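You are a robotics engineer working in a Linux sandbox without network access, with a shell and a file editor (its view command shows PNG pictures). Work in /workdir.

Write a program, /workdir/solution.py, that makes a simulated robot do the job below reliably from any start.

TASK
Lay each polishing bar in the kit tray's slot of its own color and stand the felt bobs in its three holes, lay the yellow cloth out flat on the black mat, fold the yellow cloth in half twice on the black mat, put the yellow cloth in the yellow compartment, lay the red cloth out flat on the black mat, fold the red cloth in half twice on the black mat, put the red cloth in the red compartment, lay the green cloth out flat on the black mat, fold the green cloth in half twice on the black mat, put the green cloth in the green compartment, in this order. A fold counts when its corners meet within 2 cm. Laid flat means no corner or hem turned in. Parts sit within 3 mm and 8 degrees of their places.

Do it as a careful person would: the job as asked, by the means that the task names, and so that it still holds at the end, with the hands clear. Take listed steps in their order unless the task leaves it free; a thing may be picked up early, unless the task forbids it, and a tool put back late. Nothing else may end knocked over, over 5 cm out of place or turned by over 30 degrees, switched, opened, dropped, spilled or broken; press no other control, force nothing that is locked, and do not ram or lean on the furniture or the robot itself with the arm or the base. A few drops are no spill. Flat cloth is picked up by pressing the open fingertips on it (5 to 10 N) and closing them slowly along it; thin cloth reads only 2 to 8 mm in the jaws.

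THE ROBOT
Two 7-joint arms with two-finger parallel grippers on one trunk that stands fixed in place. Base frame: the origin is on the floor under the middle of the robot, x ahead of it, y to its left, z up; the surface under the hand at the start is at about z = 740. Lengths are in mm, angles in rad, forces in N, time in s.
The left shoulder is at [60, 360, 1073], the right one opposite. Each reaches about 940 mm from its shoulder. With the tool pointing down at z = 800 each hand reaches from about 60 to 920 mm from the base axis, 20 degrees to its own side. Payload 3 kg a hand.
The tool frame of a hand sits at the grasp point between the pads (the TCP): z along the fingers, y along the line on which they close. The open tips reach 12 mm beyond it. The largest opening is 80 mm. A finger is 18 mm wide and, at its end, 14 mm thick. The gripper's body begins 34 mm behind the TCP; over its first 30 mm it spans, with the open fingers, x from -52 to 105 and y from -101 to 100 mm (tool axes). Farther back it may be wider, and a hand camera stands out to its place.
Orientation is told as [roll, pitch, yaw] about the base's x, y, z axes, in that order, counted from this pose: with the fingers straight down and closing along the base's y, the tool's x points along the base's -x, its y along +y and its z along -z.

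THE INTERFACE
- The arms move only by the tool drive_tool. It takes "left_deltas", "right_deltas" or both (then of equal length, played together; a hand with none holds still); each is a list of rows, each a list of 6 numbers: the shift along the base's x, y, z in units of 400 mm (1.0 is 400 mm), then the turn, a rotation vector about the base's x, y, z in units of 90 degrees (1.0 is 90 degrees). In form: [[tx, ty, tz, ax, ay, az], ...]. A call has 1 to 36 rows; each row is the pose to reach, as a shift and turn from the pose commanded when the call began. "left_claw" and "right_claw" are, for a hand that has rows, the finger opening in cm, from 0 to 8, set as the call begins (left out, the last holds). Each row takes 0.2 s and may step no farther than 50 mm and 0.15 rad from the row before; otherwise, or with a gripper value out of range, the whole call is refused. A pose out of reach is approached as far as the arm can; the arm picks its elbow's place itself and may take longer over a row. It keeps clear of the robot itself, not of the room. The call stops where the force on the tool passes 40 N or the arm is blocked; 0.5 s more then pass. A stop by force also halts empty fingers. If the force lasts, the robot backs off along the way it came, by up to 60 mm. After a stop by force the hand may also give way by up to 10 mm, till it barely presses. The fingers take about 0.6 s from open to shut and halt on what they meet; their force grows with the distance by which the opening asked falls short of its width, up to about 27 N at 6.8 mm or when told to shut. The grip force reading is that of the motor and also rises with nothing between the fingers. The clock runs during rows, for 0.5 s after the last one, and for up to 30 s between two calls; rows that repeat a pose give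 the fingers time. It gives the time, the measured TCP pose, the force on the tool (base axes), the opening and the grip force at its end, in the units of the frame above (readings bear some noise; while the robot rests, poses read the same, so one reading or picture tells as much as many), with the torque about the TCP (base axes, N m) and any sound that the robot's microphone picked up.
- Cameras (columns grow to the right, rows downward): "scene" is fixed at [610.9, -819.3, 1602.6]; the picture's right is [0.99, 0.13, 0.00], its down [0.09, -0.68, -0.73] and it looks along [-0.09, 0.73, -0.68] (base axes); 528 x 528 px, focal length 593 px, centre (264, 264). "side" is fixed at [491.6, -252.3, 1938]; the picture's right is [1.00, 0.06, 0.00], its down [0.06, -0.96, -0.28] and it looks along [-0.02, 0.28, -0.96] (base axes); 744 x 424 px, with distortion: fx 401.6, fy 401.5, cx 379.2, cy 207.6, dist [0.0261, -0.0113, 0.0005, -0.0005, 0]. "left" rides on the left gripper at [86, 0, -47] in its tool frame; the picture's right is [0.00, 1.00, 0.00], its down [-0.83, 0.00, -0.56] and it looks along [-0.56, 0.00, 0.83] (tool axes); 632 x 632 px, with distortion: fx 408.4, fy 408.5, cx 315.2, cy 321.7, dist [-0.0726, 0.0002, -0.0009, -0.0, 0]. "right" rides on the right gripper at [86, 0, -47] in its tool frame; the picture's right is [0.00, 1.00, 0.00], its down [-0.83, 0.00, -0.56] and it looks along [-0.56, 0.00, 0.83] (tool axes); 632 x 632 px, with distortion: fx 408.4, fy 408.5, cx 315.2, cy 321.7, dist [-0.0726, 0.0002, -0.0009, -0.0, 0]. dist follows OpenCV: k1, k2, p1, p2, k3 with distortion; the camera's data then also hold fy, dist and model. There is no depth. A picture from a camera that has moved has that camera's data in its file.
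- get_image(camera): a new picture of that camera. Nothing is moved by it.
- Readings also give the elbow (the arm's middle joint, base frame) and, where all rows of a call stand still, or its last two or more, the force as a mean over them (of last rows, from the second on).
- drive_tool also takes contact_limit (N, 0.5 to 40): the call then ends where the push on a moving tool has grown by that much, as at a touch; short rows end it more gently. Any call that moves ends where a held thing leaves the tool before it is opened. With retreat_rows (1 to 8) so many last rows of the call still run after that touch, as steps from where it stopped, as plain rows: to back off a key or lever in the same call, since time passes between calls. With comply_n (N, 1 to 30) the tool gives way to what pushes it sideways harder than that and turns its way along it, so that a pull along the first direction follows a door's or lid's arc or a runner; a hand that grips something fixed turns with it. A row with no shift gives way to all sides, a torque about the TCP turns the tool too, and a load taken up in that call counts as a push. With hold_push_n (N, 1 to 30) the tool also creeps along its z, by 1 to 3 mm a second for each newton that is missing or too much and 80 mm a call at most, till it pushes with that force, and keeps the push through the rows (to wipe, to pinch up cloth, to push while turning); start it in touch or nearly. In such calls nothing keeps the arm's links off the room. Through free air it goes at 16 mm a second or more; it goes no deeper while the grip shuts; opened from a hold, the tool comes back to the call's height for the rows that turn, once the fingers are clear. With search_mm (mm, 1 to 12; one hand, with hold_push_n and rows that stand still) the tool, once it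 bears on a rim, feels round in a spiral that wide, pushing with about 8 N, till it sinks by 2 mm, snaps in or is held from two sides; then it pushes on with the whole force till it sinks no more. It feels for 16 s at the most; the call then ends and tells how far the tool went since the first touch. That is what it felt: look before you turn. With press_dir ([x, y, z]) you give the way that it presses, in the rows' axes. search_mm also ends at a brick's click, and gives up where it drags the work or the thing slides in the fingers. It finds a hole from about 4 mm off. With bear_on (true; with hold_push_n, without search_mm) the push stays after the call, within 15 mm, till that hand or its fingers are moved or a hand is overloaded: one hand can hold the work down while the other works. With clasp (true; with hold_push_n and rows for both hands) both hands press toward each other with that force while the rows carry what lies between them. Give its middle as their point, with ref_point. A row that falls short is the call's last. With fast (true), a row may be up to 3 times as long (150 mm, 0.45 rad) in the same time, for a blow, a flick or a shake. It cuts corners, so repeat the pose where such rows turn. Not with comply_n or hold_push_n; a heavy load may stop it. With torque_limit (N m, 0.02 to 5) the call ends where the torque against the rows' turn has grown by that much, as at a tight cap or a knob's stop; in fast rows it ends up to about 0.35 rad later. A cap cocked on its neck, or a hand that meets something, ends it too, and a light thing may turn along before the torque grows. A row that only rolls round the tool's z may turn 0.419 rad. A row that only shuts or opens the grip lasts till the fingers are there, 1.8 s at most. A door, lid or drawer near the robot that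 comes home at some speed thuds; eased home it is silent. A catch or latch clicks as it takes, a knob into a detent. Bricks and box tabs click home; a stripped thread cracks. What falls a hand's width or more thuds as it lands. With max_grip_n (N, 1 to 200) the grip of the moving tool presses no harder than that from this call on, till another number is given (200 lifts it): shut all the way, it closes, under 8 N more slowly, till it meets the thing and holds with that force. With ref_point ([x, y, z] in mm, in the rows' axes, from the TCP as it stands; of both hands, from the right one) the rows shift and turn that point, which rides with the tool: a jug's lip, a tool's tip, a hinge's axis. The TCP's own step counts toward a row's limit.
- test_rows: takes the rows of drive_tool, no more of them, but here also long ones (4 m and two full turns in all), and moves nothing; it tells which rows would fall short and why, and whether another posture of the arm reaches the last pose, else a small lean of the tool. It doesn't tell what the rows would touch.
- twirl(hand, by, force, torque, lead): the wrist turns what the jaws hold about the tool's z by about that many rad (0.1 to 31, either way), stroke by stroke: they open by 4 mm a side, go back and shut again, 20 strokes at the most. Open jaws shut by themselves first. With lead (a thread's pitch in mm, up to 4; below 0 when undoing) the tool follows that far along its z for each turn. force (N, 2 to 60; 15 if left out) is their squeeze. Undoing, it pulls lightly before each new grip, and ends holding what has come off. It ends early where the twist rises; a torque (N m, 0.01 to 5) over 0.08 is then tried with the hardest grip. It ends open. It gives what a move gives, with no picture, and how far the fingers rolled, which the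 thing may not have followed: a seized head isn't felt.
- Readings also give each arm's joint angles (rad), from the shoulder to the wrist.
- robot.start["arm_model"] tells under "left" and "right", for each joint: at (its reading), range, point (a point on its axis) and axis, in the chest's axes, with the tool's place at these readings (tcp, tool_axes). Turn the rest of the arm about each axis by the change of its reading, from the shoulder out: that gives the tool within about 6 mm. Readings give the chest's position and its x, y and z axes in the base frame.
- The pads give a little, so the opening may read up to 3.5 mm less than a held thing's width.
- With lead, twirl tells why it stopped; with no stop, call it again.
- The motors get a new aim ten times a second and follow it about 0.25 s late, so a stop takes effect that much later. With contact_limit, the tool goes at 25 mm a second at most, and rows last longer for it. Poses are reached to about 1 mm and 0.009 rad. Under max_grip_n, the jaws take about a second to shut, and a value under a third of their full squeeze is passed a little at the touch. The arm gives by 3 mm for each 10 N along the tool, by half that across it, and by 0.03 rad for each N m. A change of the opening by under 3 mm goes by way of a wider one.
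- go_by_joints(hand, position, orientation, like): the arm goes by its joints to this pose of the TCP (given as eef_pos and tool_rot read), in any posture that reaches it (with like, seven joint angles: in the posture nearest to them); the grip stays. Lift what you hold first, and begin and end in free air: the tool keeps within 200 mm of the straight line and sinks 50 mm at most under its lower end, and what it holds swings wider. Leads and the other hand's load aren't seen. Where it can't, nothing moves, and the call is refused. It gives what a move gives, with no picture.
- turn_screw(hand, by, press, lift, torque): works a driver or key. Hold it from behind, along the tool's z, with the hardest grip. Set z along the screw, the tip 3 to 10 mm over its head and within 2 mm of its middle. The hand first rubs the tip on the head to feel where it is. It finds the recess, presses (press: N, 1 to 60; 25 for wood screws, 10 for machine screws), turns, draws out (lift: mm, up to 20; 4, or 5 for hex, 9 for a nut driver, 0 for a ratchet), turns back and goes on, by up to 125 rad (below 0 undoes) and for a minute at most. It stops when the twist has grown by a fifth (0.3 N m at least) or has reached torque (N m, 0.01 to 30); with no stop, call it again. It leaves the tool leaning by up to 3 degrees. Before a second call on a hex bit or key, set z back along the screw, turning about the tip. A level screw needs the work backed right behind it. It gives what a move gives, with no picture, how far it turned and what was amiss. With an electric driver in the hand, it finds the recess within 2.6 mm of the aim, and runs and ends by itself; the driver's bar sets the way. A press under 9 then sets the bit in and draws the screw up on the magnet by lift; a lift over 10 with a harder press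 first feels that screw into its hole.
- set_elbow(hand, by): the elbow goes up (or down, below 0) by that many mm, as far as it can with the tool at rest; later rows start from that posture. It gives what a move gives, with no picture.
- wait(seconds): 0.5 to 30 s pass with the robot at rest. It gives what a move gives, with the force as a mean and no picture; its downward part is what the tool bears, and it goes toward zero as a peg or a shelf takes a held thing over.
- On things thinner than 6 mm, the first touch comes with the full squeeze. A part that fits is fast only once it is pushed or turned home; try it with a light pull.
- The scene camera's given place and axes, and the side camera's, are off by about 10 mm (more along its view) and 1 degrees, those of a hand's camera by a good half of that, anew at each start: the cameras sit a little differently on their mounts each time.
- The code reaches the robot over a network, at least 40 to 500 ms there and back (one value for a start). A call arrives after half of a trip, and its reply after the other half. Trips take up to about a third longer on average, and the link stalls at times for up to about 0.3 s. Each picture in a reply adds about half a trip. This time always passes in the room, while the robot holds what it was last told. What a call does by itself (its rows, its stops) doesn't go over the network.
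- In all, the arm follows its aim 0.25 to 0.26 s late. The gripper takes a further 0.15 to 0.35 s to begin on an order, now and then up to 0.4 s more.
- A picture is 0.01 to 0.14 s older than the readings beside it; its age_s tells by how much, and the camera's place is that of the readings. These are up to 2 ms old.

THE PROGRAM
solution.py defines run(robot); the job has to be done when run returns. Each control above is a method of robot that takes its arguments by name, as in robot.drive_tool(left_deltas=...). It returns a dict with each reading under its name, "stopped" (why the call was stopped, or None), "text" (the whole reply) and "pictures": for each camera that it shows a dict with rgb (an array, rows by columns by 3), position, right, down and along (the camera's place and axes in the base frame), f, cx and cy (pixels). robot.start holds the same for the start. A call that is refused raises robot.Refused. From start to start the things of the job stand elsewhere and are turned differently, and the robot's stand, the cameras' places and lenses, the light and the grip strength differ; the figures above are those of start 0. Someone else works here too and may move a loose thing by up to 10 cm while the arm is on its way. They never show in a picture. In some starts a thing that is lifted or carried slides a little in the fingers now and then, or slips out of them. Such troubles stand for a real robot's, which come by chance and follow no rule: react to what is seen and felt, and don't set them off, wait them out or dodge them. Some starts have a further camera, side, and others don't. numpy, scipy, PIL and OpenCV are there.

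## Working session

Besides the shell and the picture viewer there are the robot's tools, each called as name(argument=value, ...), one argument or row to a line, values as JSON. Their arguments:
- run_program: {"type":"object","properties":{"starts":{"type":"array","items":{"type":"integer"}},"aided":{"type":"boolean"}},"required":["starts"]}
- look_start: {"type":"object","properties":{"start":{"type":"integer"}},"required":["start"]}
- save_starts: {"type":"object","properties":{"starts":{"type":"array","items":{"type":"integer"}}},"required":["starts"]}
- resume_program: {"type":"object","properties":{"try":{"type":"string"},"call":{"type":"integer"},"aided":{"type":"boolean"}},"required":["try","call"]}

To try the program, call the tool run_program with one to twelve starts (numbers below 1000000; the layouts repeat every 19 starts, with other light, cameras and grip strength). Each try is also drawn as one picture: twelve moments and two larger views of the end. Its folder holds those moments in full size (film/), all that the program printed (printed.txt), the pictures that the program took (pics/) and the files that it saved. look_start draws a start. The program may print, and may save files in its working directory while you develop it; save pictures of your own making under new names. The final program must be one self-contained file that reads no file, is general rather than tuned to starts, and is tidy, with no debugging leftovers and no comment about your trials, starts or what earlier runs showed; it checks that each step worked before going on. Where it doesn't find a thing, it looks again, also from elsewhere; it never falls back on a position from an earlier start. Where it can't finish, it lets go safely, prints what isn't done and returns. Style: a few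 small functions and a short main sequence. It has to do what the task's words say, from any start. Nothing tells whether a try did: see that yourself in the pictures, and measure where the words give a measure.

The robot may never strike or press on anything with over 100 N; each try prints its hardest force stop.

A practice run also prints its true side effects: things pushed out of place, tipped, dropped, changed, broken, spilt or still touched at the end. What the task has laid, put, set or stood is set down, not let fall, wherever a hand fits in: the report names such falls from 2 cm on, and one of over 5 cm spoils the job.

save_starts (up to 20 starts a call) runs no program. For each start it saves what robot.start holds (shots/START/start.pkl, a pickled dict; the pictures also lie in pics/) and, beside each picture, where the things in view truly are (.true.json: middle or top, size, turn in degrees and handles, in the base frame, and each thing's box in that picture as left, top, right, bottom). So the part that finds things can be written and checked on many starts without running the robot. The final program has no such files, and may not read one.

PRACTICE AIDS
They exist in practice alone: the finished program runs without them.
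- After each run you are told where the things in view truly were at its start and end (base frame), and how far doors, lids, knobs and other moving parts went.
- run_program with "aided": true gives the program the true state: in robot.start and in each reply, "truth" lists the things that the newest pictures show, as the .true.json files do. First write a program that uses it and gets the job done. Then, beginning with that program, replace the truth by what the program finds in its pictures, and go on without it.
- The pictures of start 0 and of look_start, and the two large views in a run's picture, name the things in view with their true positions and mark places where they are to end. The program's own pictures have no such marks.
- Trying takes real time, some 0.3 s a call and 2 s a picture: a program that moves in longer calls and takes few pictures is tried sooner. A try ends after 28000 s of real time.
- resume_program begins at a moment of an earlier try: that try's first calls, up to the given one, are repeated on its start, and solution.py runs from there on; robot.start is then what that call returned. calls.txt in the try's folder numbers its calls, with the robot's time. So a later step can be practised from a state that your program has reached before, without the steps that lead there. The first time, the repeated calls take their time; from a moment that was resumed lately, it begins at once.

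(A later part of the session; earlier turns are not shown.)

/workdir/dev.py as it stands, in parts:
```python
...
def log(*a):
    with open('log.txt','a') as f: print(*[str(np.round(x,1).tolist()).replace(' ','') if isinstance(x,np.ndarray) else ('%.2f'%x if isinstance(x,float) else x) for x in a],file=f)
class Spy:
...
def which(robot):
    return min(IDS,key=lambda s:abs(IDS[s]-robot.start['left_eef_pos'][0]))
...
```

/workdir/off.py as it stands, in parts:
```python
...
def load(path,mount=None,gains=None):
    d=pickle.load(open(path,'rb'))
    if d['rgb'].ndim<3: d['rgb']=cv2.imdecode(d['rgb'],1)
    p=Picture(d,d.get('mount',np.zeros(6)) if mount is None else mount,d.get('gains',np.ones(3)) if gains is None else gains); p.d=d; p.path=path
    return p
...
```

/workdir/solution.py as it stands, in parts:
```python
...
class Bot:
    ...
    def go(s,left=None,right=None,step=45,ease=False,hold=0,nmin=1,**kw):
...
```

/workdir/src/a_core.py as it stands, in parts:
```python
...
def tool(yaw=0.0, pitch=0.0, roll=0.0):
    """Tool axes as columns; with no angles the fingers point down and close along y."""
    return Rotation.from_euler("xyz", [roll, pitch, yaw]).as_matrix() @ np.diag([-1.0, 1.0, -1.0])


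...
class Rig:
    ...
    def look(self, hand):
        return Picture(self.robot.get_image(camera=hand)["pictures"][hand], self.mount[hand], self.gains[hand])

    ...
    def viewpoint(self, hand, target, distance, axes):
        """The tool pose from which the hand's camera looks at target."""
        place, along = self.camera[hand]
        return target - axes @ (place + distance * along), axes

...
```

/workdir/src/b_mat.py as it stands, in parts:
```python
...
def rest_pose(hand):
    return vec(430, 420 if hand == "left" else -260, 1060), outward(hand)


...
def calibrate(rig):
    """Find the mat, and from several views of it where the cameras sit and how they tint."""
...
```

```bash
cd /workdir; cat src/b_mat.py; cat dev.py; cat off.py; cat mont.py
```

```text
# ---------------------------------------------------------------- the mat and the cameras

MAT, MAT_THICK = 300.0, 3.0
CALIBRATION_VIEWS = ((0.0, 0.3, 400), (1.3, -0.05, 400), (2.3, 0.25, 370), (3.2, 0.6, 340))  # yaw, pitch, distance


def rest_pose(hand):
    return vec(430, 420 if hand == "left" else -260, 1060), outward(hand)


def rough_mat(picture, z):
    """Middle and bearing of the dark square of the mat's size, or None."""
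    plan = Plan(picture, at(picture.eye + picture.axes[:, 2] * (picture.eye[2] - z), z), 450, 2.0)
    grey = cv2.GaussianBlur(plan.rgb.max(axis=2), (0, 0), 1)
    for level in np.percentile(grey[plan.seen], [20, 30, 40, 15, 50, 10]):
        for part in patches(opened(plan.seen & (grey < 1.25 * level), 11), 0.75 * (MAT / 2) ** 2):
            middle, length, width, yaw = box_round(plan.place(outline(part)))
            if max(abs(length - MAT), abs(width - MAT)) < 20:
                return middle, wrap(yaw, PI / 2)
    return None


def mat_edge_pixels(picture, middle, yaw, reach):
    """For each side of the mat, the pixels where dark turns to light within reach of it."""
    across, sides = np.arange(-reach, reach, 0.25), []
    for side in range(4):
        out, along = heading(yaw + side * PI / 2), heading(yaw + (side + 1) * PI / 2)
        feet = middle + out * MAT / 2 + np.outer(np.linspace(-0.46, 0.46, 31) * MAT, along)
        points = feet[:, None] + across[None, :, None] * out
        grey = np.mean([picture.sample(points + along * shift).mean(axis=2) for shift in (-2, 0, 2)], axis=0)
        slope = gaussian_filter1d(grey, 3, axis=1, order=1) ** 3
        best = slope.argmax(axis=1)
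        near = np.abs(np.arange(len(across)) - best[:, None]) <= 6
        weight = np.maximum(slope, 1e-9) * near
        edge = feet + np.outer(weight @ across / weight.sum(axis=1), out)
        good = picture.sees(points).all(axis=1) & (grey[:, -4:].mean(axis=1) > 1.3 * grey[:, :4].mean(axis=1))
        sides.append(picture.project(edge[good]))
    return sides


def mat_misfit(picture, sides, middle, yaw):
    """How far outside the mat's sides those pixels fall; of a side that faces the camera the foot shows."""
    misfit = []
    for side, pixels in enumerate(sides):
        out = heading(yaw + side * PI / 2)
        z = middle[2] - MAT_THICK * ((picture.eye - middle) @ out > MAT / 2)
        if len(pixels):
            misfit.extend((picture.on_plane(pixels, z) - middle) @ out - MAT / 2)
    return misfit


def fit_mounts(pictures, middle, yaw):
    """Each camera's offset on its mount and the mat's pose that agree with all pictures."""
    spread = np.tile([5, 5, 5, 0.01, 0.01, 0.01], 2)

    def apply(x):
        for index, hand in enumerate(HANDS):
            for picture in pictures[hand]:
                picture.remount(x[6 * index:6 * index + 6] * spread[:6])

    def misfit(x):
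        apply(x)
        parts = [mat_misfit(picture, sides, x[12:15], x[15] / 100) for picture, sides in edges]
        return np.concatenate(parts + [0.1 * x[:12]])

    x = np.r_[np.zeros(12), middle, yaw * 100]
    for reach, scale in ((22, 3.0), (8, 0.6), (4, 0.3)):
        edges = [(p, mat_edge_pixels(p, x[12:15], x[15] / 100, reach)) for hand in HANDS for p in pictures[hand]]
        x = least_squares(misfit, x, loss="cauchy", f_scale=scale).x
    errors = np.abs(misfit(x))
    if len(errors) < 400 or np.median(errors) > 0.6:
        raise Trouble("the cameras do not agree on the mat")
    return dict(zip(HANDS, (x[:12] * spread).reshape(2, 6))), x[12:15], x[15] / 100


def find_mat(rig):
    for y in (180, 330, 30):
        rig.go("left", *rig.viewpoint("left", vec(480, y, 743), 480, tool(0, 0.45)), jaws=80, rest=1)
        found = rough_mat(rig.look("left"), 743)
        if found:
            return found
    raise Trouble("the mat is not in sight")


def calibrate(rig):
    """Find the mat, and from several views of it where the cameras sit and how they tint."""
    rig.move({hand: [(at(rig.tcp(hand), 1060), None), rest_pose(hand)] for hand in HANDS}, jaws=80)
    middle, yaw = find_mat(rig)
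    pictures = {hand: [] for hand in HANDS}
    for hand in HANDS:
        for turn, pitch, distance in CALIBRATION_VIEWS:
            rig.go(hand, *rig.viewpoint(hand, middle, distance, tool(-SIDE[hand] * turn, pitch)), rest=2)
            pictures[hand].append(rig.look(hand))
        rig.go(hand, *rest_pose(hand))
        tint = np.median([np.median(Plan(p, middle, 100, 4.0).rgb, axis=(0, 1)) for p in pictures[hand]], axis=0)
        rig.gains[hand] = tint.mean() / tint
    rig.mount, middle, yaw = fit_mounts(pictures, middle, yaw)
    return middle, yaw


# ---------------------------------------------------------------- DEV
import time, pickle, traceback
def log(*a):
    with open('log.txt','a') as f: print(*[str(np.round(x,1).tolist()).replace(' ','') if isinstance(x,np.ndarray) else ('%.2f'%x if isinstance(x,float) else x) for x in a],file=f)
class Spy:
    def __init__(s,robot):
        s._r=robot; s.start=robot.start; s.Refused=robot.Refused; s.last=robot.start; s.n=0; s.t0=time.time()
    def _who(s):
        return '/'.join(f.name for f in traceback.extract_stack()[:-2] if f.name not in('drive','follow','move','go','stay','look','wait','run','<module>','_run','<lambda>','<dictcomp>','<listcomp>') and f.filename==traceback.extract_stack()[-1].filename)[-48:]
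    def drive_tool(s,**kw):
        L=s.last=s._r.drive_tool(**kw); hs=[h for h in HANDS if h+'_deltas' in kw]
        log('t%.0f'%L['t'],s._who(),'n%d'%len(kw[hs[0]+'_deltas']),*['%s%s F%s w%s g%.0f'%(h[0],str(np.round(L[h+'_eef_pos'],1).tolist()).replace(' ',''),str(np.round(L[h+'_wrist_force']).astype(int).tolist()).replace(' ',''),L[h+'_width'],L[h+'_grip_force']) for h in hs],(L['stopped'] or '')[:100],*[l[:200] for l in L['text'].split('\n') if not l.startswith(('left_','right_','left j','right j','t:','chest','stopped','stops so'))])
        return L
    def wait(s,**kw):
        s.last=s._r.wait(**kw); return s.last
    def test_rows(s,**kw):
        r=s._r.test_rows(**kw); log('test',r['text'][:200]); return r
    def get_image(s,camera):
        r=s._r.get_image(camera=camera); s.n+=1
        p=dict(r['pictures'][camera]); p['truth']=r.get('truth'); p['state']={k:v for k,v in s.last.items() if k not in('pictures','truth','text')}; p['cam']=camera; p['who']=s._who()
        p['rgb']=cv2.imencode('.png',p['rgb'])[1]
        if RIG and camera in HANDS: p['mount']=RIG[0].mount[camera]; p['gains']=RIG[0].gains[camera]
        pickle.dump(p,open('s%03d.pkl'%s.n,'wb')); log('  pic',s.n,camera,p['who'])
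        return r
    def __getattr__(s,k): return getattr(s._r,k)
RIG=[]
_init=Rig.__init__
def _init2(self,robot):
    _init(self,robot); RIG[:]=[self]
Rig.__init__=_init2
def seed(robot):
    return int(abs(robot.start['left_eef_pos'][0])*10)
def which(robot):
    return min(IDS,key=lambda s:abs(IDS[s]-robot.start['left_eef_pos'][0]))
IDS={0: 564.2, 1: 460.8, 2: 507.4, 3: 591.9, 4: 500.1, 5: 537.1, 6: 498.7, 7: 587.8, 8: 592.0, 9: 498.0, 10: 444.6, 11: 512.4, 12: 453.9, 13: 481.7, 14: 437.4, 15: 452.8, 16: 461.4, 17: 487.4, 18: 426.4}
"""offline helpers"""
import glob, pickle, os
exec(''.join(open(f).read() for f in sorted(glob.glob('/workdir/src/[a-y]_*.py'))),globals())
def log(*a): print(*[np.round(x,1) if isinstance(x,np.ndarray) else x for x in a])
def load(path,mount=None,gains=None):
    d=pickle.load(open(path,'rb'))
    if d['rgb'].ndim<3: d['rgb']=cv2.imdecode(d['rgb'],1)
    p=Picture(d,d.get('mount',np.zeros(6)) if mount is None else mount,d.get('gains',np.ones(3)) if gains is None else gains); p.d=d; p.path=path
    return p
def pics(run,who=None):
    out=[]
    for f in sorted(glob.glob(f'/workdir/runs/{run}/s[0-9]*.pkl')):
        d=pickle.load(open(f,'rb'))
        if who is None or who in d.get('who',''): out.append(load(f))
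    return out
def bgr(rgb): return np.clip(rgb,0,255).astype(np.uint8)[:,:,::-1].copy()
def sheet(ims,cols=4,size=400,out='/workdir/tmp/m.png',labels=None):
    o=[]
    for i,im in enumerate(ims):
        h,w=im.shape[:2]; s=size/max(h,w); im=cv2.resize(im,(int(w*s),int(h*s)),interpolation=cv2.INTER_AREA if s<1 else cv2.INTER_CUBIC)
        c=np.zeros((size,size,3),np.uint8); c[:im.shape[0],:im.shape[1]]=im
        if labels: cv2.putText(c,str(labels[i]),(3,14),0,.5,(255,0,255),1)
        o.append(c)
    while len(o)%cols: o.append(o[0]*0)
    cv2.imwrite(out,np.vstack([np.hstack(o[i:i+cols]) for i in range(0,len(o),cols)]))
import sys,cv2,numpy as np,os
def mont(files,out='tmp/m.png',cols=3,size=632):
    ims=[]
    for f in files:
        im=cv2.imread(f); h,w=im.shape[:2]; s=size/max(h,w)
        im=cv2.resize(im,(int(round(w*s)),int(round(h*s))),interpolation=cv2.INTER_AREA if s<1 else cv2.INTER_CUBIC)
        c=np.zeros((size,size,3),np.uint8); c[:im.shape[0],:im.shape[1]]=im[:size,:size]
        cv2.putText(c,os.path.basename(f)[:-4],(5,18),0,.6,(255,0,255),2); ims.append(c)
    while len(ims)%cols: ims.append(ims[0]*0)
    cv2.imwrite(out,np.vstack([np.hstack(ims[i:i+cols]) for i in range(0,len(ims),cols)]))
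if __name__=='__main__':
    mont(sys.argv[3:],cols=int(sys.argv[1]),size=int(sys.argv[2]))
```

View /workdir/start0/pics/000_side.png

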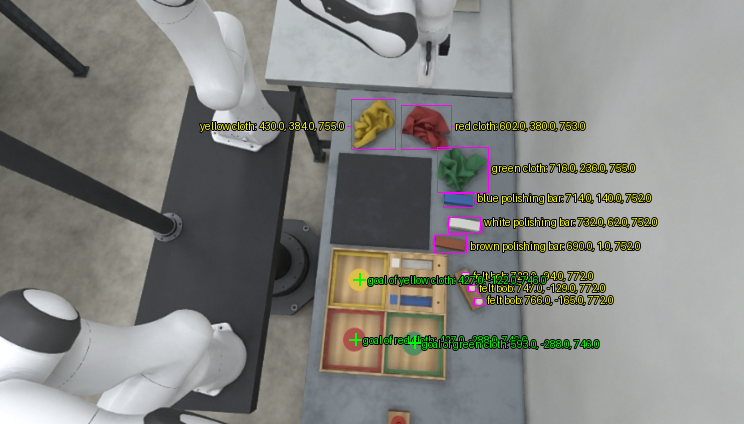

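View /workdir/start0/pics/000_scene.png

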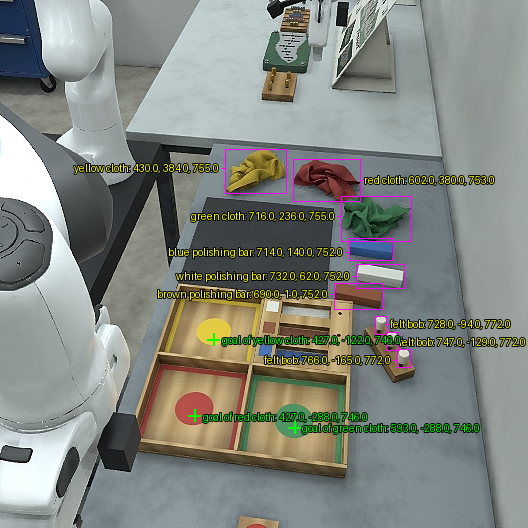

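```bash
cd /workdir; ls shots/0 shots/0/pics; python3 -c "
import json
for t in json.load(open('shots/0/pics/000_side.true.json')) if isinstance(json.load(open('shots/0/pics/000_side.true.json')),list) else json.load(open('shots/0/pics/000_side.true.json')).items(): print(t)
"; cat solution.py | tail -80
```

```text
shots/0:
pics
start.pkl

shots/0/pics:
000_left.json
000_left.png
000_left.true.json
000_right.json
000_right.png
000_right.true.json
000_scene.json
000_scene.png
000_scene.true.json
000_side.json
000_side.png
000_side.true.json
('time_s', 0.0)
('things', [{'name': 'felt bob', 'centre': [728.0, -94.0, 772.0], 'size': [18.0, 18.0, 52.0], 'yaw': -62.0, 'tilt': 0, 'foot_top_z': [746.0, 798.0], 'box': [461, 272, 469, 279]}, {'name': 'felt bob', 'centre': [747.0, -129.0, 772.0], 'size': [18.0, 18.0, 52.0], 'yaw': -62.0, 'tilt': 0, 'foot_top_z': [746.0, 798.0], 'box': [468, 285, 475, 291]}, {'name': 'felt bob', 'centre': [766.0, -165.0, 772.0], 'size': [18.0, 18.0, 52.0], 'yaw': -62.0, 'tilt': 0, 'foot_top_z': [746.0, 798.0], 'box': [474, 298, 483, 305]}, {'name': 'white polishing bar', 'centre': [732.0, 62.0, 752.0], 'size': [28.0, 90.0, 24.0], 'yaw': -96.0, 'tilt': 0, 'foot_top_z': [740.0, 764.0], 'box': [448, 217, 480, 232]}, {'name': 'brown polishing bar', 'centre': [690.0, 1.0, 752.0], 'size': [28.0, 90.0, 24.0], 'yaw': -97.0, 'tilt': 0, 'foot_top_z': [740.0, 764.0], 'box': [434, 235, 466, 252]}, {'name': 'blue polishing bar', 'centre': [714.0, 140.0, 752.0], 'size': [28.0, 90.0, 24.0], 'yaw': -94.0, 'tilt': 0, 'foot_top_z': [740.0, 764.0], 'box': [443, 193, 473, 207]}, {'name': 'yellow cloth', 'centre': [430.0, 384.0, 755.0], 'corners': [[368.0, 309.0, 744.0], [396.0, 296.0, 761.0], [504.0, 398.0, 743.0], [432.0, 477.0, 741.0]], 'top_z': 785.0, 'box': [351,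 99, 395, 149]}, {'name': 'black mat', 'top': [480.0, 130.0, 743.0], 'size': [300.0, 300.0], 'yaw': -90.0}, {'name': 'yellow compartment', 'top': [427.0, -122.0, 746.0], 'size': [160.0, 160.0], 'yaw': -90.0}, {'name': 'red cloth', 'centre': [602.0, 380.0, 753.0], 'corners': [[526.0, 360.0, 744.0], [669.0, 315.0, 745.0], [679.0, 398.0, 741.0], [574.0, 468.0, 745.0]], 'top_z': 782.0, 'box': [401, 105, 451, 149]}, {'name': 'red compartment', 'top': [427.0, -288.0, 746.0], 'size': [160.0, 160.0], 'yaw': -90.0}, {'name': 'green cloth', 'centre': [716.0, 236.0, 755.0], 'corners': [[648.0, 213.0, 741.0], [706.0, 167.0, 758.0], [803.0, 272.0, 770.0], [710.0, 319.0, 754.0]], 'top_z': 789.0, 'box': [437, 147, 488, 192]}, {'name': 'green compartment', 'top': [593.0, -288.0, 746.0], 'size': [160.0, 160.0], 'yaw': -90.0}, {'name': 'cream impeller', 'centre': [385.0, -550.0, 746.0], 'size': [38.0, 39.0, 11.0], 'yaw': -76.0, 'tilt': 0, 'foot_top_z': [740.0, 751.0]}, {'name': 'hose tail', 'centre': [560.0, -545.0, 776.0], 'size': [22.0, 25.0, 46.0], 'yaw': -90.0, 'tilt': 0, 'foot_top_z': [753.0, 799.0]}, {'name': 'cream impeller', 'centre': [467.0, -550.0, 746.0], 'size': [38.0, 39.0, 11.0], 'yaw': -68.0, 'tilt': 0, 'foot_top_z': [740.0, 751.0]}])
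    return c
def down(h,a=0): return rot(-SIDE[h]*PI/2+a)
def level(h,dip=0): return rot(-SIDE[h]*PI/2,-PI/2+dip)
def air_flatten(b,name,views=True):
    W=V(480,150,0)
    b.go(right=[(V(480,-130,1000),down('right'))],left=[(V(550,330,1000),rot())])
    r=b.snap('left'); m=np.array(thing(r,name+' cloth')['centre'])
    p={'red':V(585,435,0),'yellow':V(470,410,0),'green':V(755,270,0)}[name]
    b.one('left',[(p+V(0,0,800),rot()),(p+V(0,0,762),None)],claw=4)
    b.still('left',4,hold_push_n=6); b.still('left',1,hold_push_n=6,left_claw=0)
    b.one('left',[(b.pos('left')+V(0,0,40),None)],claw=0,step=20)
    h='left'
    b.go(left=[(p+V(0,0,1050),None),(W+V(0,0,1200),down('left'))],right=[(V(480,-150,960),level('right',.6))],ease=True)
    for it in range(2):
        g=OTHER[h]; s=SIDE[g]
        b.wait(1); corners(b.wait(),name,True) if it else 0
        c=corners(b.snap(g,'low'),name); t=c[np.argmin(c[:,2])]
        dz=930-t[2]
        b.go(**{h:[(b.pos(h)+V(0,0,dz),None)],g:[(V(t[0],t[1]+s*130,945),level(g))],g+'_claw':6},ease=True)
        c=corners(b.snap(g,'low2'),name); t=c[np.argmin(c[:,2])]
        b.one(g,[(t+V(0,0,12),None)],step=35)
        b.one(g,[(b.pos(g),None)],claw=0,hold=1)
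        corners(b.snap(g,'got'),name)
        ln=np.linalg.norm(b.pos(h)-b.pos(g))
        d=max(ln*.8,150)
        b.go(**{g:[(W+V(0,s*20,1150),down(g))],h:[(W+V(0,s*20-s*d,1150),level(h,.9))]},ease=True)
        b.one(h,[(b.pos(h),None)],claw=6,hold=1)
        b.go(**{g:[(W+V(0,0,1200),down(g))],h:[(W+V(0,-s*300,960),level(h,.6))]},ease=True)
        h=g
    g=OTHER[h]; s=SIDE[g]
    for i in range(3): corners(b.wait(),name)
    if views:
        for a in (-1.6,-.8,0,.8,1.6):
            b.one(h,[(W+V(0,0,1200),down(h,a))],ease=True); corners(b.snap(g,'turn'),name)
        a0=1.6
    else: a0=0
    c=corners(b.snap(g,'turn') if not views else b.wait(),name)
    o=np.argsort(c[:,2]); sc=c[o[1:3]]; rel=sc[:,:2]-W[:2]
    i=np.argmax(np.linalg.norm(rel,axis=1)); a=wrap(a0+s*PI/2-np.arctan2(rel[i,1],rel[i,0])); a=np.clip(a,-2.7,2.7)
    b.one(h,[(W+V(0,0,1200),down(h,a0+(a-a0)/2)),(W+V(0,0,1200),down(h,a))],ease=True)
    b.wait(); c=corners(b.snap(g,'side'),name)
    o=np.argsort(c[:,2]); sc=c[o[1:3]]; t=sc[np.argmax(s*sc[:,1])]
    b.one(g,[(t+V(0,s*80,8),level(g))],claw=3)
    b.snap(g,'side2')
    b.one(g,[(t+V(0,-s*8,8),None)],step=30)
    b.one(g,[(b.pos(g),None)],claw=0,hold=1)
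    corners(b.snap(g,'got'),name)
    ln=np.linalg.norm(b.pos(h)-b.pos(g)); log('span',ln)
    d=ln/2-5
    b.go(**{g:[(V(420,140+s*60,1020),level(g,.7)),(V(345,130+s*d,1040),down(g))],h:[(V(420,140-s*70,1130),down(h,a/2)),(V(345,130-s*d,1040),down(h))]},ease=True)
    corners(b.snap('side','spread'),name)
    way=lambda k:[(V(x,130+SIDE[k]*d,z),down(k)) for x,z in ((345,1000),(380,940),(570,775),(590,763))]
    b.go(left=way('left'),right=way('right'),step=25,ease=True)
    b.still(['left','right'],2,left_claw=3,right_claw=3)
    b.go(left=[(b.pos('left')+V(15,0,50),None),(V(520,330,1000),None)],right=[(b.pos('right')+V(15,0,50),None),(V(470,50,1050),rot(.3,.45))],right_claw=None) if 0 else None
    b.go(left=[(b.pos('left')+V(15,0,50),None),(V(480,420,1000),None)],right=[(b.pos('right')+V(15,0,50),None),(V(520,100,1020),rot(0,.45))])
    b.still('right',1,right_claw=8)
    return corners(b.snap('right','flat'),name)
def run(robot):
    b=Bot(robot); name='red'; H=['left','right']
    b.snap('right')
    C={'left':V(362,242,0),'right':V(374,-4,0)}
    w=4
    P={h:C[h]+V(8+w*5,-SIDE[h]*14,0) for h in H}
    b.go(left=[(V(420,330,900),down('left')),(P['left']+V(0,0,800),None),(P['left']+V(0,0,762),None)],right=[(V(420,-30,900),down('right')),(P['right']+V(0,0,800),None),(P['right']+V(0,0,762),None)],left_claw=w,right_claw=w)
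    b.still(H,4,hold_push_n=6)
    b.snap('left')
    b.still(H,1,hold_push_n=6,left_claw=0,right_claw=0)
    b.snap('left'); corners(b.snap('right'),name)
    b.go(**{h:[(b.pos(h)+V(10,0,40),None)] for h in H},step=20)
    b.snap('left'); corners(b.snap('right'),name)
    way=lambda h:[(V(x,P[h][1],z),None) for x,z in ((450,850),(500,850),(550,815),(580,768))]
    b.go(left=way('left'),right=way('right'),step=20)
    b.snap('left'); corners(b.snap('right'),name)
    b.still(H,1,left_claw=4,right_claw=4)
    b.snap('left'); corners(b.snap('right'),name)
    b.go(**{h:[(b.pos(h)+V(45,0,0),None),(b.pos(h)+V(50,0,50),None)] for h in H},step=20)
    b.snap('left'); corners(b.snap('right'),name)
    b.go(left=[(V(480,420,1000),None)],right=[(V(520,100,1020),rot(0,.45))],right_claw=8)
    corners(b.snap('right','fold'),name)
```

```bash
cd /workdir; cat > build.sh <<'EOF'
#!/bin/bash
# build.sh EXPERIMENT.py -> solution.py with dev helpers;  build.sh -> final
cd /workdir
if [ -z "$1" ]; then cat src/[a-z]_*.py > solution.py; else cat src/[a-y]_*.py dev.py "$1" > solution.py; fi
python3 -m py_compile solution.py && wc -l solution.py
EOF
chmod +x build.sh; mkdir -p exp; cat > exp/e1.py <<'EOF'
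def run(robot):
    robot=Spy(robot); rig=Rig(robot); log('layout',which(robot))
    try:
        middle,yaw=calibrate(rig)
        log('mat',middle,np.degrees(yaw),'mounts',*[np.r_[rig.mount[h][:3],np.degrees(rig.mount[h][3:])] for h in HANDS],'gains',*[rig.gains[h]*100 for h in HANDS])
        def tray_view(off,d,ax,h='right'):
            rig.go(h,*rig.viewpoint(h,middle+off,d,ax),rest=2); rig.look(h)
        tray_view(vec(30,-335,30),420,tool(0,.5))
        tray_view(vec(113,-252,30),220,tool(0,.55))
        tray_view(vec(113,-252,30),220,tool(PI/2,.55))
        tray_view(vec(113,-252,30),200,tool(PI/2,.1))
        tray_view(vec(113,-252,30),200,tool(0,.1))
        tray_view(vec(113,-252,30),200,tool(PI,.3))
        tray_view(vec(280,-240,50),300,tool(0,.1))
        tray_view(vec(280,-240,50),300,tool(PI/2,0.1,-.2))
        tray_view(vec(230,-70,20),350,tool(0,0.1))
        rig.go('right',*rest_pose('right'))
        tray_view(vec(230,-70,20),350,tool(0,0.2),'left')
        tray_view(vec(230,-70,20),300,tool(-PI/2,0.1),'left')
        tray_view(vec(100,200,20),450,tool(0,0.4),'left')
    except Exception: log(traceback.format_exc())
EOF
./build.sh exp/e1.py
```

```text
412 solution.py
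```

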